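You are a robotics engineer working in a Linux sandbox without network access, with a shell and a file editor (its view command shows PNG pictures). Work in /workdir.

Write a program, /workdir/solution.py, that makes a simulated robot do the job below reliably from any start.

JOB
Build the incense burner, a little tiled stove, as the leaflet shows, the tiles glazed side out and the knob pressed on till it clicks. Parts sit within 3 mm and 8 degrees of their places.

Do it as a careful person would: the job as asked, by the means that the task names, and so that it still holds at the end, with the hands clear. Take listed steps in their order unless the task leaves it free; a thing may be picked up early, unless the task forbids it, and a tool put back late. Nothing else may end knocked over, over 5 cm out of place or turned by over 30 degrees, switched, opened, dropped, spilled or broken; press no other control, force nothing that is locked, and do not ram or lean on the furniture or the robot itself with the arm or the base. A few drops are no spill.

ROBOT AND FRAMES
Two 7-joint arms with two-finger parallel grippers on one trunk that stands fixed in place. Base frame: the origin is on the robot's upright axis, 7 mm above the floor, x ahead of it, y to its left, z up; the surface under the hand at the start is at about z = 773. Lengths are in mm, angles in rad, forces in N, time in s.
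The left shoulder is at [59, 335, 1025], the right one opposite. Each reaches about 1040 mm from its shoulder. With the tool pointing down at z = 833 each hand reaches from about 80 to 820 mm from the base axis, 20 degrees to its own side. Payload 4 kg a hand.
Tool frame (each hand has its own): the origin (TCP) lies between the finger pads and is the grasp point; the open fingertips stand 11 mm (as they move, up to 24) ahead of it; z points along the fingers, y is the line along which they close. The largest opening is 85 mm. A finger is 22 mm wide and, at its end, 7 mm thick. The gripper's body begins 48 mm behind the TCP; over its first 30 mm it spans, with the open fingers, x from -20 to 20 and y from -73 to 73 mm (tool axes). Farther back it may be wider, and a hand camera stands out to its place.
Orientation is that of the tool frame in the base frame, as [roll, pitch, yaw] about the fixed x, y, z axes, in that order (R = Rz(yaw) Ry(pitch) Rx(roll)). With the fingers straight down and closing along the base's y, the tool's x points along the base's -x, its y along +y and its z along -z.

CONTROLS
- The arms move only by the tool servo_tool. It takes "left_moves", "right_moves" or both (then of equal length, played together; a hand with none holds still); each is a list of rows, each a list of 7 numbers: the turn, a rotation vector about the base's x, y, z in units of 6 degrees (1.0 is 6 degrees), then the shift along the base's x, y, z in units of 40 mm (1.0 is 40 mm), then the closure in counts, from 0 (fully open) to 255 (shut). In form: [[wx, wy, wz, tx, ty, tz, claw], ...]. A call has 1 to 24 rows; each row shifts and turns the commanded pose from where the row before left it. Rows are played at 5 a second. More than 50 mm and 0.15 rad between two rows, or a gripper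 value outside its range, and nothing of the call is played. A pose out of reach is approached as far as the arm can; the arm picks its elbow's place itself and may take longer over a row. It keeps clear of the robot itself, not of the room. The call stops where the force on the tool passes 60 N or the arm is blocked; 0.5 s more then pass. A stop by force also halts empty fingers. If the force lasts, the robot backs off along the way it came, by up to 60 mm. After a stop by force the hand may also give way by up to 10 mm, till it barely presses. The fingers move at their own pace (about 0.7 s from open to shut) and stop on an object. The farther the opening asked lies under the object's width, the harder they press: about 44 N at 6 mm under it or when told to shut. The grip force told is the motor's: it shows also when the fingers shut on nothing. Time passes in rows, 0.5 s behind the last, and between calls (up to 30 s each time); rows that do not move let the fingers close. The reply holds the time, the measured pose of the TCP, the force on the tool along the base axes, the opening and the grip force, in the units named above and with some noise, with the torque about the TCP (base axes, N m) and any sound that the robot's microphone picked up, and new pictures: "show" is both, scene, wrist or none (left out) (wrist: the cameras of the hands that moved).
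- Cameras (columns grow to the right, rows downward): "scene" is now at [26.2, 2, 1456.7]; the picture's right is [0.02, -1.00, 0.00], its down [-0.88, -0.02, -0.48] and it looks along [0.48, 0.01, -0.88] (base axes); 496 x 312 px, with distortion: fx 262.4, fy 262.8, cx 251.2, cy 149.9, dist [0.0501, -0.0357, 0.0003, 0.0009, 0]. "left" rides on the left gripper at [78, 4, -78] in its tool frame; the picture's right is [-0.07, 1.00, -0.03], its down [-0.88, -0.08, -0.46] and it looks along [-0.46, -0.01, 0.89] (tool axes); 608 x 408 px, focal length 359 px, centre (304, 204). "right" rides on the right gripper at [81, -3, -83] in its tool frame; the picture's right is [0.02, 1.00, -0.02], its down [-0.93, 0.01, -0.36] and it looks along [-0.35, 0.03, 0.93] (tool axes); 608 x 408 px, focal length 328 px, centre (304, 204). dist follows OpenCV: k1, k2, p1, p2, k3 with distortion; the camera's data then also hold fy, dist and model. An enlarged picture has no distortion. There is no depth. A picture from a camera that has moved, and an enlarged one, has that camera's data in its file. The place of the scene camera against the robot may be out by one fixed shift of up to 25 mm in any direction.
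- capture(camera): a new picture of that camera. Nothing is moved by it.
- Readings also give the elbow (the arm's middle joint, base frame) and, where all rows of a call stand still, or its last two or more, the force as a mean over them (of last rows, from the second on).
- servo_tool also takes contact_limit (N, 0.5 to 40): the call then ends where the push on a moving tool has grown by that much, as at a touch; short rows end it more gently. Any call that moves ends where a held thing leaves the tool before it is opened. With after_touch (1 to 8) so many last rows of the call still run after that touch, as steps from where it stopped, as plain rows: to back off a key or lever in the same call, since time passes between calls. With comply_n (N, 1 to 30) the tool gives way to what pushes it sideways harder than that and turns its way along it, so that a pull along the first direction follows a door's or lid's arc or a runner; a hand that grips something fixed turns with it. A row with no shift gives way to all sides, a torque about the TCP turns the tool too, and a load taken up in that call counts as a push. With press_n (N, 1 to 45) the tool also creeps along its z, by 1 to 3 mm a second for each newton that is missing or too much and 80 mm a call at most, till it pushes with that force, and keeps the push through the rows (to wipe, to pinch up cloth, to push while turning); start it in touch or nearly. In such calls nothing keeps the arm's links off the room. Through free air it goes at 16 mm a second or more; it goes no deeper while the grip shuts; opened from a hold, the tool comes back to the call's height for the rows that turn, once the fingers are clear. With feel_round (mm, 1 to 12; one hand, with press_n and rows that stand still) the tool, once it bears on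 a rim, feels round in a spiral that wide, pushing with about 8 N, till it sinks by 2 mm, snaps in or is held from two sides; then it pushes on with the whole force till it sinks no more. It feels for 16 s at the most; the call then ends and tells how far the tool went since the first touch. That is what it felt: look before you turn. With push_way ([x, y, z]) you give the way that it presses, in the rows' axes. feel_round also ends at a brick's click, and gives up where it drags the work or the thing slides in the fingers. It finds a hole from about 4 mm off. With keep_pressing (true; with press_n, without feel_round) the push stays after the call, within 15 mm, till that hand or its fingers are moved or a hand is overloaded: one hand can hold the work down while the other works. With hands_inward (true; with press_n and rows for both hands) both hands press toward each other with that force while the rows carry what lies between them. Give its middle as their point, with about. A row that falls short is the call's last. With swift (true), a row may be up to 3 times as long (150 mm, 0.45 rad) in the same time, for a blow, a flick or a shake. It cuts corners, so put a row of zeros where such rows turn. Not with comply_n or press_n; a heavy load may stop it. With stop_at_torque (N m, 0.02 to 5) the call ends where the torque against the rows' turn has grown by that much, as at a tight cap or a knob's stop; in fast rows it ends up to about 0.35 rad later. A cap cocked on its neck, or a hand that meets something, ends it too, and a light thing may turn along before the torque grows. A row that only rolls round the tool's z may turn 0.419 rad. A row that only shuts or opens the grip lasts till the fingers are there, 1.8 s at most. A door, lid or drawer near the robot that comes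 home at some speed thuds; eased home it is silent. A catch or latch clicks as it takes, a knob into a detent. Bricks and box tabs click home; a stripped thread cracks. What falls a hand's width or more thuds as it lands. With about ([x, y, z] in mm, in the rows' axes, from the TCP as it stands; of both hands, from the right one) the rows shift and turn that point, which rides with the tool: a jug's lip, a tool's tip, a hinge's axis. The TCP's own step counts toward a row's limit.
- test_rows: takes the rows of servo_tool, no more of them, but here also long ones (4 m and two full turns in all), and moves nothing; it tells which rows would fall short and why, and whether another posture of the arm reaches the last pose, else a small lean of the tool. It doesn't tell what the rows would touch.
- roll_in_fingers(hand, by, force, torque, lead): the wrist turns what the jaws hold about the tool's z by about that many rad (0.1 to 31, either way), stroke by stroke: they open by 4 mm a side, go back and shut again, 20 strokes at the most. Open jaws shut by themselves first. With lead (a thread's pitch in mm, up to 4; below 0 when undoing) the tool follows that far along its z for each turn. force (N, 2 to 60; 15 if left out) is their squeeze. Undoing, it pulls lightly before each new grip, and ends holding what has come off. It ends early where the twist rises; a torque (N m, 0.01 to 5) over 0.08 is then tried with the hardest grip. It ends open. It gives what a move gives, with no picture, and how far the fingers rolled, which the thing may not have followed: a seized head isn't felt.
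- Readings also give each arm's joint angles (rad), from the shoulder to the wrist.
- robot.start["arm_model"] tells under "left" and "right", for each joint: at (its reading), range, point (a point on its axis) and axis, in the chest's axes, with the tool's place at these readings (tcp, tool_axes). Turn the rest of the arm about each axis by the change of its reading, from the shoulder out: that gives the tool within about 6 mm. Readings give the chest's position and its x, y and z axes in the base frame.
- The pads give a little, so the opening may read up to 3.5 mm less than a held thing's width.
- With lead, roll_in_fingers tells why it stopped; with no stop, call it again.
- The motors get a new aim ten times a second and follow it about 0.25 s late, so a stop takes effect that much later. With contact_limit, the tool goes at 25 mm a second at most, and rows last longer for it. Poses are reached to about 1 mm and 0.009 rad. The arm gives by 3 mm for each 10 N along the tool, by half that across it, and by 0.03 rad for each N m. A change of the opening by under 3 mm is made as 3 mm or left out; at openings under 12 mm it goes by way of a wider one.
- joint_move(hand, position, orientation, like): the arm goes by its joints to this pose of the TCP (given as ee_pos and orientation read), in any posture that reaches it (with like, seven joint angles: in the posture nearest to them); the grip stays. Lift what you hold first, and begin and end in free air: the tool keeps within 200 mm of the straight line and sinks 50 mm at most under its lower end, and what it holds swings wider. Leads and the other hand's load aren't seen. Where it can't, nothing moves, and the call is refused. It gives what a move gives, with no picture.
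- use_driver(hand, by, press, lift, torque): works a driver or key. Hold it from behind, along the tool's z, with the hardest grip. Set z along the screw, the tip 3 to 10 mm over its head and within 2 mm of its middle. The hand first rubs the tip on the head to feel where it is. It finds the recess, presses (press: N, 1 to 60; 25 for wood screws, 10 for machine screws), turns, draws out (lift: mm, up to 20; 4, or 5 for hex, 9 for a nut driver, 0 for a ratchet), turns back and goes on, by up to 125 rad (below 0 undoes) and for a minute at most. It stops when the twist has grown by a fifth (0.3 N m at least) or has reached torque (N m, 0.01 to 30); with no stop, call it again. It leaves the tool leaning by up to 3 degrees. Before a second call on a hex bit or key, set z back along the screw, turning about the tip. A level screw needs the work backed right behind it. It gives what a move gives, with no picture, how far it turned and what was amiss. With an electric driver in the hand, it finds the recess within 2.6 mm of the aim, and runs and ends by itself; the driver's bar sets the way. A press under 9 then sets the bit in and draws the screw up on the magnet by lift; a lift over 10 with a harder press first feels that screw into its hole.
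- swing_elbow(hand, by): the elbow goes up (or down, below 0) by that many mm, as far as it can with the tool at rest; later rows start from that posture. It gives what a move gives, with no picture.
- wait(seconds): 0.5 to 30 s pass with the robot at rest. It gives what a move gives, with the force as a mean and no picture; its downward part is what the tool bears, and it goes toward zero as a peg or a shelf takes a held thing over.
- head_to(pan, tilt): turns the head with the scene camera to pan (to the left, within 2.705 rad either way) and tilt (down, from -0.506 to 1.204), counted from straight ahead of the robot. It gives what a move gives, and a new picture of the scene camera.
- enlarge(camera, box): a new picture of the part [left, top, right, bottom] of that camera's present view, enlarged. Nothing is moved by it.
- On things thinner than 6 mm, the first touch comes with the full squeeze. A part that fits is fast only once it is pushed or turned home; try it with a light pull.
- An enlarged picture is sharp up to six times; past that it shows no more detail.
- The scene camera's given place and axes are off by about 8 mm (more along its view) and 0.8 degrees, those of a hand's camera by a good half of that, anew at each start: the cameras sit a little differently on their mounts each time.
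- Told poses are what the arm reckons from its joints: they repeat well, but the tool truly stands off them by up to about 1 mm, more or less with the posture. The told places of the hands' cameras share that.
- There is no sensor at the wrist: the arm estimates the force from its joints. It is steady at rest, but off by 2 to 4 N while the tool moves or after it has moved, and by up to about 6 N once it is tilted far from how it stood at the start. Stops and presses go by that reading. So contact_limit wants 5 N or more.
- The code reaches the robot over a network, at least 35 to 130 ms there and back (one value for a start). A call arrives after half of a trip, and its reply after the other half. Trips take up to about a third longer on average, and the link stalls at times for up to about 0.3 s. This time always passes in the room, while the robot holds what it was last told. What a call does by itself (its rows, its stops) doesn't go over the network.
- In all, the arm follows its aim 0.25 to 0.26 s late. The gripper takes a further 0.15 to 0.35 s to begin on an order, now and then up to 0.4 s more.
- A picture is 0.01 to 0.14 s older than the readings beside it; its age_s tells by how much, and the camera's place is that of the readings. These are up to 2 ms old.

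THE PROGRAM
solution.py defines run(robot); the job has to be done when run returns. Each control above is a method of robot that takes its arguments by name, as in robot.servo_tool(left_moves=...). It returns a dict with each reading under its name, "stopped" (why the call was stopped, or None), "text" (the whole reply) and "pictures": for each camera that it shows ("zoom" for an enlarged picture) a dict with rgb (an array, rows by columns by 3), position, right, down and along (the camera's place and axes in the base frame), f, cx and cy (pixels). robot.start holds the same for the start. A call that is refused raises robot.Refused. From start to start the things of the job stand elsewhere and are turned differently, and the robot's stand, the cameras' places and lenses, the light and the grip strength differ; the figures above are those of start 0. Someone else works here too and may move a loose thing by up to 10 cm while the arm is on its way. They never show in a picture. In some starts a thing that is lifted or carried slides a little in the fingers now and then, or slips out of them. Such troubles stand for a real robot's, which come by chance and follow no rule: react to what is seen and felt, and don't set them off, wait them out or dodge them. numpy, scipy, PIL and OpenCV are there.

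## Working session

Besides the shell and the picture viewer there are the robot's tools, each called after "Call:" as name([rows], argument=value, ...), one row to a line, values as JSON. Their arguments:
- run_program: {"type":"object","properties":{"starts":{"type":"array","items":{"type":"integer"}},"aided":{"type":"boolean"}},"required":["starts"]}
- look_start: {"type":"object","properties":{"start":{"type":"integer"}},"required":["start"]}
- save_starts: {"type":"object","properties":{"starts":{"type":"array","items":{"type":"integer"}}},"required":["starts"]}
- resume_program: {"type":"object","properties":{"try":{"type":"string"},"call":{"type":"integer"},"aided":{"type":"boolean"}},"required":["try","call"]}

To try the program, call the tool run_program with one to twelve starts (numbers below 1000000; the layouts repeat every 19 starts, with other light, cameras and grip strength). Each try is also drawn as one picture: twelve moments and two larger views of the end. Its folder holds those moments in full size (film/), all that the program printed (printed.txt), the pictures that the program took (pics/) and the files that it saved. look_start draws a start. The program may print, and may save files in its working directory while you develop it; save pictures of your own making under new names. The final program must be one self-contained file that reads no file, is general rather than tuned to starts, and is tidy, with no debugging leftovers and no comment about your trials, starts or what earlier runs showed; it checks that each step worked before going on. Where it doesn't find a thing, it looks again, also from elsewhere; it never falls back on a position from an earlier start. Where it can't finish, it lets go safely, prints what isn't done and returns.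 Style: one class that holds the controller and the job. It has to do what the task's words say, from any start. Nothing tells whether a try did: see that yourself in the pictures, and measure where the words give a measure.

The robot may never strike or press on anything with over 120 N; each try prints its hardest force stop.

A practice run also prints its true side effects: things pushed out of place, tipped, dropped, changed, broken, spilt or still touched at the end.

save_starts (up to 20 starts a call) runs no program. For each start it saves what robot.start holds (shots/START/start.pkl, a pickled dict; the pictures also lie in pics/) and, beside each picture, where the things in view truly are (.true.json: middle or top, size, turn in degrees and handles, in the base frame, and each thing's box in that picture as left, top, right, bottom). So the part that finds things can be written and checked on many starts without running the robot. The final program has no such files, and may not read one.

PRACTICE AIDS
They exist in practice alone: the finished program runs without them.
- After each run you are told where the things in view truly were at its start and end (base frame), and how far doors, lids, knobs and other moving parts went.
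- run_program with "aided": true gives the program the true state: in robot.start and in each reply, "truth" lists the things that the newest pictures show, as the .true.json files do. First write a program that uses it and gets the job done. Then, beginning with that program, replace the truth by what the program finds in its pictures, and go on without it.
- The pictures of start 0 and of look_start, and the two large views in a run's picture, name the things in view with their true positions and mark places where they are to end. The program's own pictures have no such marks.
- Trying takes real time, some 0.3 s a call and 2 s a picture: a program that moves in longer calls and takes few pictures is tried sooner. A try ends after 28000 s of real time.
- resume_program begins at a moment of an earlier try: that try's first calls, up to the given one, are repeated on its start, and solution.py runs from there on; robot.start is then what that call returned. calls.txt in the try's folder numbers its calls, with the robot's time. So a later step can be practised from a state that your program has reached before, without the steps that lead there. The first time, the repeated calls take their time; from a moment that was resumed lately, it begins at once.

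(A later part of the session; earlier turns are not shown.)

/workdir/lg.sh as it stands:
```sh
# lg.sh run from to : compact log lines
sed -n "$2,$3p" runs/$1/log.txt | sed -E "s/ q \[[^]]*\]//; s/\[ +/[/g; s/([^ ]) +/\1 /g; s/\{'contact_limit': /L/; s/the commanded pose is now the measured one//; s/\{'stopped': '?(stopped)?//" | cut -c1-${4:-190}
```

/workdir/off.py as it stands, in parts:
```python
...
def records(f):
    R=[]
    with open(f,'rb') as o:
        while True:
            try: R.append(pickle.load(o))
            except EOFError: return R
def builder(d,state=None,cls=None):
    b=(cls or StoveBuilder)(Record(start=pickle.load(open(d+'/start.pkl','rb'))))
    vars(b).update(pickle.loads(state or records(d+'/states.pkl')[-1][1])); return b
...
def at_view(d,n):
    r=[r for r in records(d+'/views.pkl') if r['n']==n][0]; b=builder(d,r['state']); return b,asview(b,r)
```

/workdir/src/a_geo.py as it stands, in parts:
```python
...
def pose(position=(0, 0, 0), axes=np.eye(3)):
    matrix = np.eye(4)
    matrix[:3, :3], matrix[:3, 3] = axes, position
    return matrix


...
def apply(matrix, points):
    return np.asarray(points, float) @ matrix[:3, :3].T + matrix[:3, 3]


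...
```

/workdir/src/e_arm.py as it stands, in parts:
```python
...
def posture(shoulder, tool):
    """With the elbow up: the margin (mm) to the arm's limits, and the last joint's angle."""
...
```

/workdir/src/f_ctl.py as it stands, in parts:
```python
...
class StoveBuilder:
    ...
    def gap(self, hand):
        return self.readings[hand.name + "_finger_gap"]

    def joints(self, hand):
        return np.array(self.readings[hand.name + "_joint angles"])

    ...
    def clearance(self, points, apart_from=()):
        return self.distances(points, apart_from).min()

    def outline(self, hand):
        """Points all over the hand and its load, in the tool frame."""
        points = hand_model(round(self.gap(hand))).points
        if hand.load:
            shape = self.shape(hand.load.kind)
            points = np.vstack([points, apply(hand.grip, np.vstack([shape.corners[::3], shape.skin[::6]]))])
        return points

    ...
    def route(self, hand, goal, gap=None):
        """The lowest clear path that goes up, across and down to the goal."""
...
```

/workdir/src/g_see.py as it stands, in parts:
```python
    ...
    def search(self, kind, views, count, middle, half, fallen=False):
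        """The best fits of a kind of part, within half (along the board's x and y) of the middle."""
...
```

View /workdir/tmp/a.png

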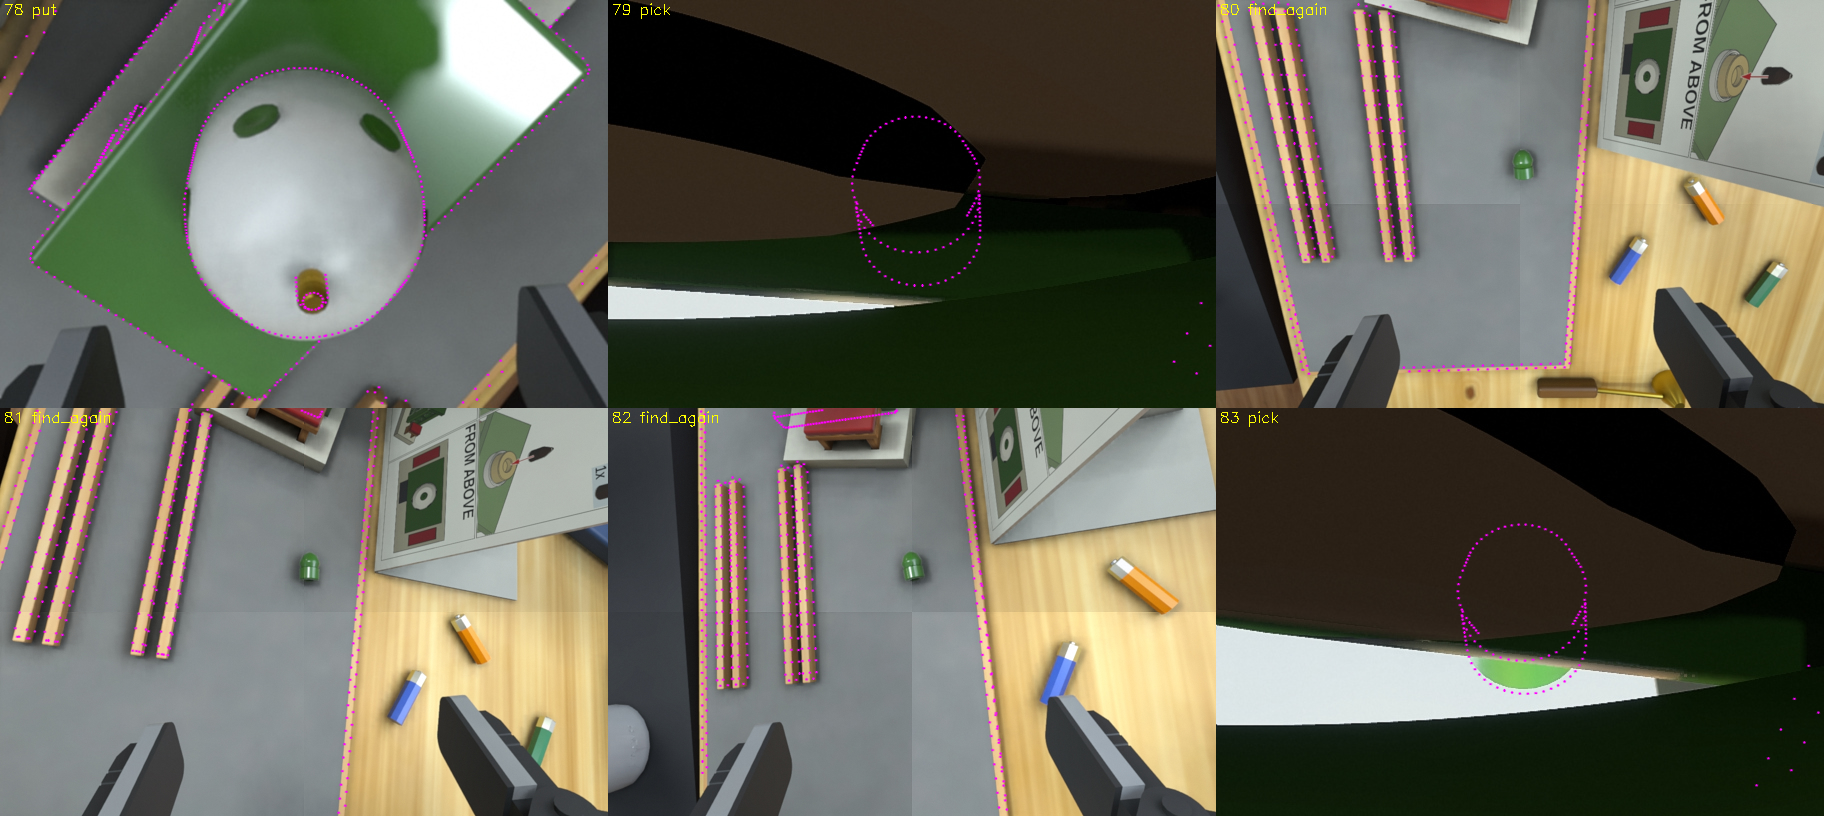

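```bash
cd /workdir; cat > t18.py <<'E'
from off import *
np.set_printoptions(precision=1,suppress=True,linewidth=200)
d='runs/013_start6'
S=dict(records(d+'/states.pkl'))
b=builder(d,S[458])
h=b.hands[0]
b2,v=at_view(d,79); goal=b2.hands[0].aim
print(h.aim[:3,3],b.gap(h),b.joints(h))
path=b.route(h,goal,28)
pts=b.outline(h)
for k,T in enumerate(path): print(k+1,T[:3,3],T[:3,2].round(2),T[:3,0].round(2),round(b.clearance(apply(T,pts)),1),np.round(posture(h.shoulder,T),2))
for t in b.things: print(t.kind,t.pose[:3,3],t.built)
E
python t18.py; sed -n 455,464p runs/013_start6/calls.txt; ls runs/013_start6/film runs/013_start6/pics | head -30
```

```text
[ 389.2  535.1 1054.7] 25.8 [-1.3  0.4 -1.1  1.6  0.3  1.4  2. ]
1 [ 390.   522.8 1052.7] [ 0. -0. -1.] [-0.2 -1.   0. ] 30.0 [124.2  -2. ]
2 [ 391.7  498.3 1048.7] [ 0. -0. -1.] [-0.1 -1.   0. ] 30.0 [126.8  -1.9]
3 [ 393.3  473.8 1044.7] [ 0. -0. -1.] [ 0. -1.  0.] 30.0 [129.8  -1.7]
4 [ 395.   449.3 1040.7] [ 0.  -0.1 -1. ] [ 0.1 -1.   0.1] 30.0 [133.1  -1.5]
5 [ 396.7  424.7 1036.8] [ 0.  -0.1 -1. ] [ 0.3 -1.   0.1] 30.0 [136.8  -1.4]
6 [ 398.3  400.2 1032.8] [ 0.  -0.1 -1. ] [ 0.4 -0.9  0.1] 30.0 [140.9  -1.2]
7 [ 400.   375.7 1028.8] [ 0.  -0.1 -1. ] [ 0.5 -0.9  0.1] 30.0 [145.5  -1. ]
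8 [ 401.6  351.2 1024.8] [ 0.  -0.1 -1. ] [ 0.6 -0.8  0.1] 30.0 [150.4  -0.9]
9 [ 403.3  326.6 1020.8] [ 0.  -0.1 -1. ] [ 0.7 -0.7  0.1] 30.0 [155.7  -0.7]
10 [ 405.   302.1 1016.8] [ 0.  -0.2 -1. ] [ 0.8 -0.6  0.1] 30.0 [161.4  -0.5]
11 [ 406.6  277.6 1012.8] [ 0.  -0.2 -1. ] [ 0.8 -0.6  0.1] 30.0 [167.3  -0.4]
12 [ 408.3  253.  1008.9] [ 0.  -0.2 -1. ] [ 0.9 -0.5  0.1] 30.0 [173.5  -0.2]
13 [ 409.9  228.5 1004.9] [ 0.  -0.2 -1. ] [ 0.9 -0.3  0.1] 30.0 [172.1  -0.1]
14 [ 411.6  204.  1000.9] [ 0.  -0.2 -1. ] [ 1.  -0.2  0.1] 30.0 [165.7   0.1]
15 [413.3 179.5 996.9] [ 0.  -0.3 -1. ] [ 1.  -0.1  0. ] 30.0 [159.2   0.2]
16 [414.9 154.9 992.9] [ 0.  -0.3 -1. ] [1. 0. 0.] 30.0 [152.6   0.4]
17 [416.6 130.4 988.9] [ 0.  -0.3 -1. ] [ 1.   0.1 -0. ] 30.0 [146.2   0.6]
18 [418.2 105.9 984.9] [ 0.  -0.3 -0.9] [ 1.   0.2 -0.1] 30.0 [139.9   0.7]
19 [419.9  81.4 980.9] [ 0.  -0.3 -0.9] [ 0.9  0.3 -0.1] 23.8 [133.8   0.8]
20 [421.6  56.8 977. ] [ 0.  -0.3 -0.9] [ 0.9  0.4 -0.1] 11.4 [128.   1.]
21 [423.2  32.3 973. ] [ 0.  -0.4 -0.9] [ 0.8  0.5 -0.2] -0.1 [122.4   1.1]
22 [424.9   7.8 969. ] [ 0.  -0.4 -0.9] [ 0.8  0.6 -0.2] 4.4 [117.1   1.2]
23 [426.5 -16.7 965. ] [ 0.  -0.4 -0.9] [ 0.7  0.7 -0.3] 19.5 [112.2   1.4]
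24 [428.2 -41.3 961. ] [ 0.  -0.4 -0.9] [ 0.6  0.8 -0.3] 30.0 [107.7   1.5]
25 [429.9 -65.8 957. ] [ 0.  -0.4 -0.9] [ 0.5  0.8 -0.4] 30.0 [103.5   1.6]
26 [431.5 -90.3 953. ] [ 0.  -0.4 -0.9] [ 0.4  0.8 -0.4] 28.4 [99.8  1.8]
27 [ 433.2 -114.9  949.1] [ 0.  -0.5 -0.9] [ 0.3  0.9 -0.4] 23.7 [96.5  1.9]
28 [ 434.8 -139.4  945.1] [ 0.  -0.5 -0.9] [ 0.1  0.9 -0.5] 30.0 [93.7  2. ]
29 [ 436.5 -163.9  941.1] [ 0.  -0.5 -0.9] [ 0.   0.9 -0.5] 30.0 [91.4  2.1]
30 [ 437.3 -176.2  939.1] [ 0.  -0.5 -0.9] [-0.   0.9 -0.5] 30.0 [90.4  2.2]
31 [ 437.3 -176.2  919.1] [ 0.  -0.5 -0.9] [-0.   0.9 -0.5] 30.0 [80.9  2.2]
32 [ 437.3 -176.2  879.1] [ 0.  -0.5 -0.9] [-0.   0.9 -0.5] 6.3 [62.9  2.1]
33 [ 437.3 -176.2  859.1] [ 0.  -0.5 -0.9] [-0.   0.9 -0.5] -3.4 [54.4  2.1]
frame [415.5  37.7 779.8] True
leaflet [380.7  27.1 779.8] False
board [380.7  27.1 779.8] False
cornice [423.7  34.3 872.7] True
dome [423.4  34.7 889.2] True
bench [442.5 119.7 789.6] True
dish [423.8  35.8 889.2] True
tile [391.4  14.  796. ] True
tile [445.2   2.2 796. ] True
tile [457.   56.9 796. ] True
tile [436.1  90.3 796.1] True
tile [411.9 -18.  796. ] True
tile [402.9  68.2 837.9] True
tile [444.8   3.4 837.9] True
tile [391.8  13.9 837.9] True
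tile [435.4  90.6 837.9] True
tile [412.5 -17.5 837.8] True
door [402.7  68.7 796. ] True
tile [456.7  57.  837.9] True
cone [423.4  35.7 900.7] True
knob [ 439.2 -228.1  786.9] False
bench [406.1 -48.4 789.5] True
455 734.2 s servo_tool
456 735.7 s servo_tool
457 736.8 s wait
458 736.8 s enlarge
459 752.3 s servo_tool
460 758.0 s servo_tool
461 760.4 s servo_tool
462 761.4 s wait
463 762.6 s servo_tool
464 774.2 s servo_tool
runs/013_start6/film:
00_0s.png
01_26s.png
02_65s.png
03_89s.png
04_155s.png
05_220s.png
06_274s.png
07_388s.png
08_486s.png
09_601s.png
10_834s.png
11_880s.png

runs/013_start6/pics:
000_left.json
000_left.png
000_right.json
000_right.png
000_scene.json
000_scene.png
005_zoom.json
005_zoom.png
009_zoom.json
009_zoom.png
012_zoom.json
012_zoom.png
016_zoom.json
016_zoom.png
019_zoom.json
```

```bash
cd /workdir; n=$(grep -n '^fill.*knob' runs/013_start8/log.txt | head -1| cut -d: -f1); sed -n "$n,\$p" runs/013_start8/log.txt | grep -E '= detour|!!|^fill' | sed -E "s/\[ +/[/g; s/([^ ]) +/\1 /g" | cut -c1-220;  for s in 0 1 2 3 4 5; do echo == $s; grep -E '= detour' runs/013_start$s/log.txt | sed -E "s/\[ +/[/g; s/([^ ]) +/\1 /g" | cut -c1-220; done
```

```text
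fill #434 <knob knob>
 = detour <plan right <knob [332.3 -120.9 802.4] z[-0.43 -0.91 0.01] y59.1> to free spot cost 7.7 w20.5 gap25 [0. -19.95 10.24] z[0. 1. -0.] y180.0> 58.9s
 = detour <plan left <knob [448.16 -33.93 802.01] z[1. 0.05 -0. ] y-87.0> to free spot cost 4.6 w15.2 gap27 [-20.13 0. 8.71] z[1. 0. -0.] y180.0> 49.4s
 = detour <plan left <knob [446.63 -6.89 801.98] z[-0.07 1. -0. ] y-125.9> to free spot cost 4.6 w15.2 gap27 [-20.13 0. 8.71] z[1. 0. -0.] y180.0> 55.5s
 = detour <plan left <knob [446.52 -6.16 801.98] z[-0.08 1. -0. ] y-124.6> to free spot cost 4.6 w15.2 gap27 [-20.13 0. 8.71] z[1. 0. -0.] y180.0> 56.4s
fill #501 <knob knob>
 = detour <plan left <knob [446.62 -6.72 801.98] z[-0.07 1. -0. ] y-125.3> to free spot cost 4.6 w15.2 gap27 [-20.13 0. 8.71] z[1. 0. -0.] y180.0> 52.0s
 = detour <plan left <knob [446.88 -6.71 801.98] z[-0.08 1. -0. ] y-124.1> to free spot cost 4.6 w15.2 gap27 [-20.13 0. 8.71] z[1. 0. -0.] y180.0> 55.3s
 = detour <plan left <knob [446.37 -5.69 801.98] z[-0.06 1. -0. ] y-124.4> to free spot cost 4.6 w15.2 gap27 [-20.13 0. 8.71] z[1. 0. -0.] y180.0> 51.9s
 = detour <plan left <knob [446.42 -6.52 801.98] z[-0.09 1. -0. ] y-123.4> to free spot cost 4.6 w15.2 gap27 [-20.13 0. 8.71] z[1. 0. -0.] y180.0> 51.1s
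fill #566 <knob knob>
 = detour <plan left <knob [446.61 -6.5 801.98] z[-0.06 1. -0. ] y-125.7> to free spot cost 4.6 w15.2 gap27 [-20.13 0. 8.71] z[1. 0. -0.] y180.0> 51.6s
 = detour <plan left <knob [446.77 -6.36 801.98] z[-0.06 1. -0. ] y-126.3> to free spot cost 4.6 w15.2 gap27 [-20.13 0. 8.71] z[1. 0. -0.] y180.0> 51.2s
 = detour <plan left <knob [446.64 -5.8 801.98] z[-0.06 1. -0. ] y-124.6> to free spot cost 4.6 w15.2 gap27 [-20.13 0. 8.71] z[1. 0. -0.] y180.0> 53.6s
 = detour <plan left <knob [446.49 -6.11 801.98] z[-0.08 1. -0. ] y-123.1> to free spot cost 4.6 w15.2 gap27 [-20.13 0. 8.71] z[1. 0. -0.] y180.0> 54.9s
fill #631 <knob knob>
 = detour <plan left <knob [446.69 -6.84 801.98] z[-0.06 1. -0. ] y-128.0> to free spot cost 4.6 w15.2 gap27 [-20.13 0. 8.71] z[1. 0. -0.] y180.0> 44.3s
 = detour <plan left <knob [447.13 -6.26 801.98] z[-0.07 1. -0. ] y-113.9> to free spot cost 4.6 w15.2 gap27 [-20.13 0. 8.71] z[1. 0. -0.] y180.0> 51.9s
 = detour <plan left <knob [444.35 -6.5 801.98] z[-0.08 1. -0. ] y-112.9> to free spot cost 4.6 w15.2 gap27 [-20.13 0. 8.71] z[1. 0. -0.] y180.0> 52.8s
  !! put the knob is not where it should be
 !! fill the knob is not where it should be
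fill #680 <knob knob>
 = detour <plan left <knob [440.24 -7.94 801.72] z[-0.02 1. 0.02] y-95.6> to free spot cost 4.6 w15.2 gap27 [-20.13 0. 8.71] z[1. 0. -0.] y180.0> 52.8s
 = detour <plan left <knob [446.87 -6.36 801.98] z[-0.06 1. -0. ] y-127.3> to free spot cost 4.6 w15.2 gap27 [-20.13 0. 8.71] z[1. 0. -0.] y180.0> 48.9s
 = detour <plan left <knob [446.73 -6.13 801.98] z[-0.07 1. -0. ] y-124.5> to free spot cost 4.6 w15.2 gap27 [-20.13 0. 8.71] z[1. 0. -0.] y180.0> 49.3s
 = detour <plan left <knob [446.83 -6.56 801.98] z[-0.08 1. -0. ] y-126.0> to free spot cost 4.6 w15.2 gap27 [-20.13 0. 8.71] z[1. 0. -0.] y180.0> 48.9s
== 0
 = detour <plan right <knob [528.02 -423.8 788.76] z[0.02 1. 0.02] y-92.1> to free spot cost 9.4 w15.6 gap28 [18.77 0. 24.85] z[-0.78 0. -0.62] y180.0> 6.0s
== 1
 = detour <plan left <knob [510.11 -125.42 801.06] z[-0.69 -0.72 0.01] y35.8> to free spot cost 13.4 w15.8 gap21 [17.96 0. 24.84] z[-0.78 0. -0.62] y180.0> 9.0s
== 2
 = detour <plan right <knob [633.03 -278.57 778.32] z[-0.86 0.51 0.01] y-31.2> to free spot cost 17.0 w15.9 gap21 [20.76 0. 22.03] z[-0.87 0. -0.5 ] y180.0> 10.0s
 = detour <plan right <knob [631.81 -278.76 778.4 ] z[-0.86 0.51 0. ] y-120.8> to free spot cost 17.0 w15.9 gap21 [20.76 0. 22.03] z[-0.87 0. -0.5 ] y180.0> 10.4s
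== 3
 = detour <plan right <knob [490.65 -342.71 798.09] z[-0.7 0.71 -0. ] y141.2> to free spot cost 9.4 w15.7 gap28 [19.04 0. 21.92] z[-0.87 0. -0.5 ] y180.0> 7.7s
== 4
 = detour <plan right <knob [509.49 16.15 799.79] z[-0.99 -0.14 0.01] y1.9> to free spot cost 9.8 w15.3 gap27 [18.79 0. 24.66] z[-0.78 0. -0.62] y180.0> 10.2s
== 5
 = detour <plan right <knob [629.3 -369.31 784.79] z[-0.55 -0.83 0.03] y42.8> to free spot cost 15.0 w15.1 gap27 [20.82 0. 21.56] z[-0.87 0. -0.5 ] y180.0> 7.2s
 = detour <plan right <knob [635.59 -364.05 782.67] z[-0.57 -0.82 0.02] y56.3> to free spot cost 8.0 w20.4 gap28 [-4.81 -19.98 10.19] z[0. 1. -0.] y180.0> 56.2s
 = detour <plan right <knob [456.72 35.78 790.92] z[0.13 0.99 0.02] y-95.2> to free spot cost 4.7 w15.1 gap27 [20.16 0. 8.67] z[-1. 0. -0.] y180.0> 54.7s
 = detour <plan right <knob [451.07 55.19 790.97] z[-1. 0.08 0. ] y4.7> to free spot cost 10.9 w15.1 gap27 [18.8 0. 24.54] z[-0.78 0. -0.62] y180.0> 10.9s
```

```bash
cd /workdir; sed -n 532p runs/013_start2/log.txt | cut -c200-900; sh lg.sh 013_start3 84 200 150 | grep -v -E 'sight_load #|view'
```

```text
and): the force on the tool changed by as much as was asked; the commanded pose now lies on the row's line, as far along as the tool got", 'heard': 'snap', 'stopped in row 9 (left hand)': "the force on the tool changed by as much as was asked; the commanded pose now lies on the row's line, as far along as the tool got"}
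   . r #113 16 [391.9 -534.9 1054.8] err [-0.9 -0. -0.1] F [0.9, 2.1, 0.2] gap 73.2 0.1 t 155.1 
   . l #114 20 [257.81 441.8 886.7 ] err [0.19 -1.1 1.9 ] F [0.5, 1.0, 1.3] gap 73.2 0.1 t 159.7 
  = measure <fit bench q0.72 s0.78 c0.94 n242 v[1.28 0.77 -0.05 0. 0. -0. ] [251.28 436.67 791.22] z[0. -0. 1.] y-143.2> 0.0s
   . l #117 8 [252.42 437.51 827.24] err [-0.02 -0.11 0.76] F [0.3, -1.7, 0.6] gap 73.2 0.1 t 164.1 L8} 
   . l #118 1 [252.42 437.51 827.24] err [-0.02 -0.11 1.06] F [0.3, -1.9, 0.8] gap 60.8 24.7 t 165.8 
   . l #119 5 [252.42 437.51 887.24] err [0.08 -0.11 1.36] F [-2.5, -0.9, -1.0] gap 60.8 24.7 t 167.4 
 put #119 <left> <right bench bench>
   . l #121 36 [312.68 82.32 864.82] err [-1.08 0.78 0.78] F [-2.0, -0.4, 1.5] gap 60.8 24.7 t 176.0 
  = measure <fit frame q0.67 s0.94 c0.46 n411 v[0.76 0.25 0. 0. 0. -0. ] [400.19 83.51 789.7 ] z[0. -0. 1.] y174.7> 0.1s
   = measure <fit bench q0.73 s0.81 c0.91 n232 v[-0.19 0. 0. -0. 0. 0. ] [314.04 83.13 828.46] z[-0. -0. 1.] y-5.2> 0.0s
  = sight_load 0.20 0.1s
   . l #124 3 [313.25 82.74 845.76] err [-0.25 0.66 -0.46] F [1.2, -1.1, 0.5] gap 60.8 24.2 t 178.7 L8} 
   . l #125 1 [313.25 82.74 845.76] err [-0.05 -0.44 0.94] F [1.4, -0.1, 0.4] gap 60.8 24.6 t 179.5 L8} 
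   . l #126 1 [313.25 82.74 845.76] err [-0.05 -0.14 -0.56] F [1.5, 0.1, 0.8] gap 60.8 24.3 t 180.3 L8} 
   . l #127 8 [313.25 82.74 832.93] err [-0.15 -0.24 10.67] F [-0.2, 2.2, 0.4] gap 60.5 24.5 t 181.9 L7} "stopped in row 5 (left hand): the force on t
   . l #128 3 [313.25 82.74 854.76] err [1.05 -0.44 0.24] F [0.0, 1.5, -0.8] gap 60.5 23.8 t 183.1 
  = measure <fit frame q0.62 s0.93 c0.41 n329 v[-0.01 -0.06 0. 0. -0. 0. ] [400.22 83.43 789.7 ] z[-0. -0. 1.] y174.7> 0.1s
   = measure <fit bench q0.75 s0.83 c0.92 n209 v[-0.04 -0.04 0.01 -0. 0. 0. ] [314.97 82.52 817.54] z[-0. -0. 1.] y-5.2> 0.0s
  = sight_load 0.04 0.1s
   . l #131 2 [313.21 82.73 845.69] err [-0.41 0.17 0.41] F [-0.1, -0.1, -0.5] gap 60.5 24.6 t 185.4 L8} 
   . l #132 1 [313.21 82.73 845.69] err [-0.41 -0.03 0.71] F [-0.6, -0.7, -0.3] gap 60.5 24.4 t 186.2 L8} 
   . l #133 1 [313.21 82.73 845.69] err [0.39 -0.53 -0.89] F [-0.2, 0.5, -0.4] gap 60.5 24.7 t 187.0 L8} 
   . l #134 8 [313.21 82.73 833.18] err [0.69 -0.53 10.82] F [-0.3, 1.1, 0.2] gap 60.5 24.8 t 188.4 L7} "stopped in row 4 (left hand): the force on th
   . l #135 3 [313.21 82.73 854.69] err [0.39 -0.13 0.21] F [0.3, 0.6, -0.8] gap 60.5 24.9 t 189.7 
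  = measure <fit frame q0.63 s0.94 c0.41 n328 v[0.09 0.09 0. 0. 0. -0. ] [400.28 83.53 789.7 ] z[0. -0. 1.] y174.7> 0.1s
   = measure <fit bench q0.72 s0.80 c0.92 n209 v[0.01 0. 0.01 -0. -0. 0. ] [314.9 82.37 817.74] z[0. 0. 1.] y-5.2> 0.0s
  = sight_load 0.04 0.0s
   . l #138 2 [312.51 82.94 845.77] err [-0.11 -0.24 -0.17] F [0.1, -0.3, 1.4] gap 60.5 24.1 t 192.0 L8} 
   . l #139 8 [312.51 82.94 832.55] err [-0.01 -0.44 6.45] F [-0.6, 1.2, 2.3] gap 60.5 24.6 t 193.9 L7} "stopped in row 7 (left hand): the force on th
   . l #140 3 [312.51 82.94 854.77] err [0.59 -0.14 0.03] F [-0.9, 0.3, -0.4] gap 60.5 24.5 t 195.2 
  = measure <fit frame q0.62 s0.92 c0.42 n315 v[-0.04 0.04 0. 0. -0. 0. ] [400.28 83.56 789.71] z[-0. -0. 1.] y174.7> 0.1s
   = measure <fit bench q0.74 s0.82 c0.92 n209 v[0.01 -0.03 0.01 -0. 0. 0. ] [314.23 82.5 817.38] z[0. -0. 1.] y-5.2> 0.0s
  = sight_load 0.02 0.1s
   . l #143 2 [314.09 82.9 845.71] err [-0.09 0.6 -0.21] F [-0.1, 0.9, 2.1] gap 60.5 24.9 t 197.5 L8} 
   . l #144 1 [314.09 82.9 845.71] err [0.11 -0.8 0.19] F [-0.8, 0.5, 2.4] gap 60.5 25.1 t 198.3 L8} 
   . l #145 1 [314.09 82.9 845.71] err [-0.09 0.5 -0.11] F [-0.1, 1.2, 1.2] gap 60.5 25.0 t 199.1 L8} 
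   . l #146 8 [314.09 82.9 832.42] err [-0.29 -0.2 11.08] F [-0.6, 1.6, 1.7] gap 60.5 25.0 t 200.6 L7} "stopped in row 5 (left hand): the force on the
   . l #147 3 [314.09 82.9 854.71] err [0.11 0.3 0.39] F [-0.4, 0.7, 1.0] gap 60.5 25.1 t 201.8 
  = measure <fit frame q0.63 s0.93 c0.42 n337 v[0.11 -0.06 0. 0. -0. -0. ] [400.35 83.51 789.71] z[-0. -0. 1.] y174.7> 0.1s
   = measure <fit bench q0.72 s0.80 c0.91 n209 v[-0.03 -0.01 0.01 -0. 0. -0. ] [315.83 82.73 817.9 ] z[-0. -0. 1.] y-5.7> 0.0s
  = sight_load 0.04 0.1s
   . l #150 2 [313.28 81.98 845.78] err [0.12 0.32 -0.48] F [-1.8, -1.5, -0.8] gap 60.5 24.6 t 204.1 L8} 
   . l #151 8 [313.28 81.98 832.87] err [0.02 0.02 11.03] F [-0.7, -0.3, 0.0] gap 60.5 24.9 t 205.7 L7} "stopped in row 5 (left hand): the force on th
   . l #152 3 [313.28 81.98 854.78] err [0.12 -0.28 0.02] F [-1.3, -0.7, -2.0] gap 60.5 24.7 t 206.9 
  = measure <fit frame q0.62 s0.94 c0.39 n324 v[0.01 -0.01 0. 0. 0. 0. ] [400.36 83.5 789.71] z[0. -0. 1.] y174.7> 0.1s
   = measure <fit bench q0.75 s0.83 c0.92 n209 v[-0.02 0.02 0.01 -0. 0. -0. ] [314.96 81.18 817.69] z[-0.01 0. 1. ] y-5.2> 0.0s
  = sight_load 0.04 0.1s
   . l #155 2 [313.45 83.95 845.79] err [-0.65 0.25 -0.19] F [0.1, -0.7, -1.8] gap 60.5 24.3 t 209.2 L8} 
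   . l #156 1 [313.45 83.95 845.79] err [0.35 0.65 -0.29] F [-0.5, -1.2, -1.3] gap 60.5 24.7 t 210.0 L8} 
   . l #157 1 [313.45 83.95 845.79] err [0.45 -0.65 0.21] F [-0.9, -1.6, -1.2] gap 60.5 24.5 t 210.8 L8} 
   . l #158 8 [313.45 83.95 832.19] err [0.45 -0.65 11.71] F [-1.5, -1.1, 0.3] gap 60.5 24.8 t 212.2 L7} "stopped in row 4 (left hand): the force on t
   . l #159 3 [313.45 83.95 854.79] err [0.25 -0.45 0.01] F [-1.0, 1.3, -0.2] gap 60.5 24.3 t 213.4 
  = measure <fit frame q0.62 s0.94 c0.40 n330 v[-0. -0.13 0. 0. 0. -0. ] [400.33 83.36 789.71] z[0. -0. 1.] y174.7> 0.1s
   = measure <fit bench q0.76 s0.84 c0.92 n209 v[-0.05 -0.01 0. -0. 0. -0. ] [314.86 82.99 817.69] z[0. -0. 1.] y-5.2> 0.0s
  = sight_load 0.05 0.0s
   . l #162 2 [311.71 83.03 845.84] err [0.79 0.27 0.66] F [-0.7, 0.7, 0.5] gap 60.5 23.7 t 215.8 L8} 
   . l #163 1 [311.71 83.03 845.84] err [-0.31 0.27 -0.84] F [-0.5, 0.7, -0.2] gap 60.5 24.8 t 216.6 L8} 
   . l #164 1 [311.71 83.03 845.84] err [-0.31 -0.63 0.16] F [1.2, 0.0, 0.1] gap 60.5 24.6 t 217.4 L8} 
   . l #165 8 [311.71 83.03 832.27] err [0.29 -0.33 6.73] F [-0.5, 0.9, 2.4] gap 60.5 24.3 t 219.3 L7} "stopped in row 7 (left hand): the force on the
   . l #166 3 [311.71 83.03 854.84] err [-0.31 -0.63 0.16] F [-0.3, -1.6, -0.3] gap 60.5 24.4 t 220.5 
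  = measure <fit frame q0.64 s0.95 c0.42 n317 v[0.09 0. 0. 0. -0. -0. ] [400.45 83.38 789.71] z[-0. -0. 1.] y174.7> 0.1s
   = measure <fit bench q0.75 s0.83 c0.91 n209 v[0.01 0. 0. -0. -0. -0. ] [312.93 82.07 818.02] z[0. -0.01 1. ] y-5.7> 0.0s
  = sight_load 0.02 0.1s
   . l #169 2 [315.01 82.79 845.79] err [-0.11 -0.09 -0.39] F [-0.6, 0.8, 2.0] gap 60.5 25.1 t 222.8 L8} 
   . l #170 8 [315.01 82.79 832.79] err [0.09 0.01 11.11] F [-1.5, 0.8, 1.5] gap 60.5 25.2 t 224.4 L7} "stopped in row 5 (left hand): the force on the
   . l #171 3 [315.01 82.79 854.79] err [0.19 -0.19 -0.19] F [0.3, 0.9, 0.2] gap 60.5 24.4 t 225.6 
  !! put the bench does not go into its place
 !! fill the bench does not go into its place
recover #171
  . l #173 3 [315.01 82.79 884.79] err [0.19 0.31 -0.19] F [-0.4, 0.7, 0.0] gap 60.5 24.8 t 227.9 
  . l #174 3 [315.01 82.79 914.79] err [0.49 0.01 0.41] F [0.1, -0.6, 1.1] gap 60.5 24.3 t 229.1 
  . l #175 3 [315.01 82.79 944.79] err [0.39 0.31 -0.19] F [0.0, 0.3, -1.9] gap 60.5 25.1 t 230.3 
 put #175 <left> <free spot>
   . l #176 9 [443.58 -33.05 848.84] err [0.52 0.05 -0.84] F [0.9, 0.4, 1.1] gap 60.5 24.5 t 232.8 
   = measure <fit bench q0.86 s0.94 c0.93 n209 v[-0.31 0.21 0. -0. 0. 0. ] [446.13 -32.91 811.73] z[-0. -0.01 1. ] y4.5> 0.0s
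  = sight_load 0.40 0.1s
   . l #179 3 [443.29 -33.23 829.8 ] err [-0.39 -0.17 0.2 ] F [-0.5, 0.2, 0.1] gap 60.5 24.8 t 235.4 L8} 
   . l #180 9 [443.29 -33.23 814.6 ] err [-0.09 -0.57 13.3 ] F [-1.9, 0.0, 0.6] gap 60.5 24.9 t 237.0 L7} "stopped in row 5 (left hand): the force on 
   . l #181 1 [443.29 -33.23 827.9 ] err [0.01 -0.57 0. ] F [-1.6, 0.1, 0.2] gap 60.5 24.7 t 237.8 
   . l #182 1 [443.29 -33.23 827.9 ] err [0.01 -0.57 0. ] F [-1.5, 0.1, -0.1] gap 66.3 0.1 t 239.0 
   . l #183 5 [443.29 -33.23 887.9 ] err [0.01 -0.37 -0.1 ] F [-1.9, -1.3, 0.2] gap 66.3 0.1 t 240.6 
  = measure <fit bench q0.80 s0.87 c0.94 n240 v[0.15 -0.37 -0.03 0. -0. -0. ] [445.43 -33.65 789.72] z[-0. -0. 1.] y4.2> 0.0s
fill #185 <right bench bench>
 pick #185 <plan right <bench [445.43 -33.65 789.72] z[-0. -0. 1.] y4.2> to right bench cost 2.4 w60.6 gap73 [-4.13 0. 35.24] z[0.41 0. -0.91] y180.0>
   . l #186 17 [387.8 535. 1054.8] err [-0.5 -0.7 0.1] F [-0.7, -0.7, -1.3] gap 66.3 0.2 t 246.8 
   . r #187 14 [416.89 -35.75 879.75] err [-0.89 0.55 -0.95] F [1.0, 1.2, -0.5] gap 73.2 0.0 t 250.3 
  = measure <fit bench q0.77 s0.84 c0.93 n261 v[0.31 0.07 -0.01 -0. -0. 0. ] [445.73 -33.58 789.72] z[-0. 0. 1.] y4.4> 0.0s
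   . r #190 8 [441.59 -33.9 824.95] err [-0.39 -0.4 -0.15] F [1.2, 0.1, 0.7] gap 73.2 0.1 t 254.6 L8} 
   . r #191 1 [441.59 -33.9 824.95] err [-0.49 -0.3 0.35] F [1.2, -0.1, 0.8] gap 60.5 24.9 t 256.4 
   . r #192 5 [441.59 -33.9 884.95] err [-0.39 -0.2 0.05] F [1.9, 0.0, 0.5] gap 60.5 24.9 t 258.1 
 put #192 <right> <right bench bench>
   . r #193 12 [310.41 83.08 863.29] err [-0.91 -0.48 -0.79] F [1.6, 1.6, 1.9] gap 60.5 24.5 t 261.3 
  = measure <fit frame q0.58 s0.89 c0.36 n641 v[-0.36 -0.15 -0. -0. -0. 0. ] [400.1 83.14 789.71] z[-0. 0. 1.] y174.7> 0.1s
   = measure <fit bench q0.68 s0.80 c0.80 n221 v[-0.27 0.12 -0.03 0. 0. 0. ] [314.58 82.06 827.76] z[-0. 0. 1.] y-5.7> 0.0s
```

```bash
cd /workdir; cat > st.py <<'E'
import re,sys,glob
# st.py RUN : heights at the stops of each put, by kind
from collections import defaultdict
for f in sorted(glob.glob(f'runs/{sys.argv[1]}_start*/log.txt'),key=lambda f:int(re.search(r'start(\d+)',f)[1])):
    out=[];z0=None
    for l in open(f):
        if '<fit board' in l: z0=float(re.findall(r'\] \[([^\]]*)\]',l)[0].split()[2])
        if m:=re.match(r' +pick #\d+ <plan (\w)\w+ <(\w+) \[([^\]]*)\]',l): kind=m[2]; z=float(m[3].split()[2])-z0; hand=m[1]
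        if m:=re.match(r' +put #\d+ <\w+> <(.*)>',l): free=m[1]=='free spot'; out.append([f"{kind[:3]}{'*'*free}.{hand}({z:.1f})"])
        if "'contact_limit': 7" in l and out: out[-1].append('%.1f'%(float(re.search(r'err \[([^\]]*)\]',l)[1].split()[2])-(12 if free else 4)))
    print(f.split('/')[1],' '.join(o[0]+','.join(o[1:]) for o in out))
E
python st.py 013
```

```text
013_start0 ben.r(-1.5)-0.3 ben.l(-1.0)5.4,1.0 doo.l(0.8)-0.9 til.r(0.2)78.5,78.1,78.6,78.1,78.9,77.6,79.4,78.2 til*.r(0.2)-1.4 til.r(0.1)-0.0 til.r(1.0)78.3,77.2,77.4,76.8,77.4,77.1,78.2,-4.0 til.l(0.4)-0.1 til.l(-0.4)-1.0 til.l(-0.8)-1.2 til.r(0.2)-2.6 til.r(0.3)0.0 til.r(0.6)-1.3 til.l(0.2)39.5,-0.1 til.l(0.5)-0.0 til.l(0.2)-0.1 cor.l(-0.5)6.8,7.1,5.6,2.0 dis.l(-0.1)0.5 con.l(0.2)0.8 dom.r(0.2)0.4 kno*.r(7.5)8.8 kno.r(0.1)3.5
013_start1 ben.r(-1.7)3.5,3.4,4.3,3.4,4.6,-0.6 ben.l(0.2)1.6 doo.r(0.7)-0.7 til.r(0.8)1.1 til.l(0.4)-0.3 til.l(1.3)0.7 til.r(2.0)2.1,1.1 til.r(0.2)0.2 til.r(0.2)-0.1 til.r(0.4)0.5 til.l(-0.5)-0.4 til.l(1.0)-1.1 til.l(0.7)-0.6 til.l(-0.1)-0.7 cor.l(-0.3)0.2 dis.r(-0.5)-1.0 con.r(0.0)1.3 dom.r(0.2)0.5 kno*.l(7.9)-0.2 kno.l(-0.1)2.8
013_start2 ben.r(-0.1)0.7 ben.l(-0.5)0.3 doo.l(1.6)1.2 til.r(0.8)0.4 til.l(1.0)0.5 til.l(0.5)-0.1 til.r(0.5)1.0 til.r(-0.2)-0.6 til.r(0.4)0.1 til.r(0.3)-1.0 til.r(0.9)-0.0 til.l(1.0)0.3 til.r(0.6)-0.1 til.r(1.2)0.3 cor.l(-0.1)-0.1 dis.l(0.0)0.9 con.l(0.9)0.8 dom.r(1.2)0.9 kno*.r(0.0)1.2 kno.l(-0.1)1.5
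013_start3 ben.r(-0.9)0.7 ben.l(1.6)6.7,6.8,2.5,7.1,7.0,7.7,2.7,7.1 ben*.l(1.6)1.3 ben.r(0.0)1.0 doo.r(0.4)0.6 til.r(0.5)-0.0 til.l(0.3)0.2 til.r(0.4)0.3 til.r(0.5)-0.4 til.r(-1.2)-1.2 til.r(0.2)-0.7 til.r(0.2)-0.9 til.l(-1.1)-1.7 til.r(0.2)-0.1 til.r(0.1)-0.3 til.r(0.4)-0.4 cor.l(-0.9)-0.8 dis.l(-0.3)-0.3 con.r(0.7)0.8 dom.r(0.5)-0.2 kno*.r(8.4)0.9 kno.l(0.1)4.1
013_start4 ben.l(-0.0)1.6 ben.l(-0.5)5.8,1.3 doo.l(-0.3)-1.0 til.r(0.3)-0.0 til.r(-0.1)0.0 til.l(0.8)0.4 til.l(0.7)0.8 til.l(0.3)-0.2 til.l(0.4)-0.5 til.l(1.6)0.0 til.r(0.7)0.4 til.l(0.8)-0.3 til.l(0.6)-0.7 til.l(1.0)5.1,0.7 cor.l(-0.2)0.5 dis.l(-0.3)1.9 con.l(1.2)1.1 dom.l(-0.2)1.5 kno*.r(7.6)-1.0 kno.l(0.0)2.6
013_start5 ben.r(-0.1)3.9,0.6 ben.l(-3.3)2.9,7.6,3.6,8.7,6.8,3.3,7.2,7.3 ben*.l(-3.3)1.7 ben.r(-0.1)3.4,3.0,2.7,7.3,3.0,6.7,8.1,3.6 ben*.r(-0.1)1.0 ben.r(-0.1)0.9 doo.r(1.8)1.1 til.r(2.0)1.3 til.l(0.6)0.4 til.r(0.3)-0.6 til.l(0.6)-0.2 til.l(0.1)0.4 til.r(1.7)0.4 til.r(0.9)0.2 til.l(1.0)1.0 til.r(2.5)1.2 til.l(0.3)2.6 til.l(2.4)1.7 cor.l(0.5)0.7 dis.l(1.0)1.6 con.l(0.7)0.7 dom.r(1.3)2.5 kno*.r(-0.5) kno*.r(7.8)0.3 kno*.r(7.8)-1.6 kno.l(0.2)3.0
013_start6 ben.r(-0.7)0.7 ben.r(-1.5)0.6 doo.l(-0.1)-0.8 til.l(0.2)0.5 til.l(0.4)0.1 til.r(1.2)1.2 til.r(1.5)-1.0 til.r(0.2)-0.2 til.l(0.2)0.2 til.r(-0.1)-1.1 til.r(1.2)1.2 til.r(0.2)-0.0 til.r(0.6)0.5 til.l(0.3)-0.4 cor.l(-0.6)0.4 dis.l(-0.9)-0.7 con.l(0.0)1.0 dom.r(0.2)-0.1
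013_start7 
013_start8 ben.r(-8.3)0.9 ben.l(0.3)1.7 doo.l(0.9)0.7 til.r(0.7)1.3 til.r(0.3)-0.6 til.r(0.3)-0.1 til.r(2.7)2.7 til.l(0.5)0.9 til.r(0.7)0.1 til.r(0.4)-0.8 til.r(0.9)0.5 til.l(0.8)0.3 til.r(0.7)0.1 til.l(0.4)-0.3 cor.l(0.1)0.4 dis.l(-0.5)0.6 con.l(1.0)1.2 dom.r(0.7)0.9 kno*.r(8.2)0.3 kno*.l(7.8)-0.2 kno*.l(7.8)-0.3 kno*.l(7.8)-0.5 kno*.l(7.8)-1.3 kno*.l(7.8)-0.2 kno*.l(7.8)0.0 kno*.l(7.8)-0.4 kno*.l(7.8)0.1 kno*.l(7.8)-0.8 kno*.l(7.8)0.0 kno*.l(7.8)0.0 kno*.l(7.8)-0.4 kno*.l(7.8)-0.3 kno*.l(7.8)0.1 kno*.l(7.5)-0.7 kno*.l(7.8)0.0 kno*.l(7.8)-0.4 kno*.l(7.8)-0.5
```

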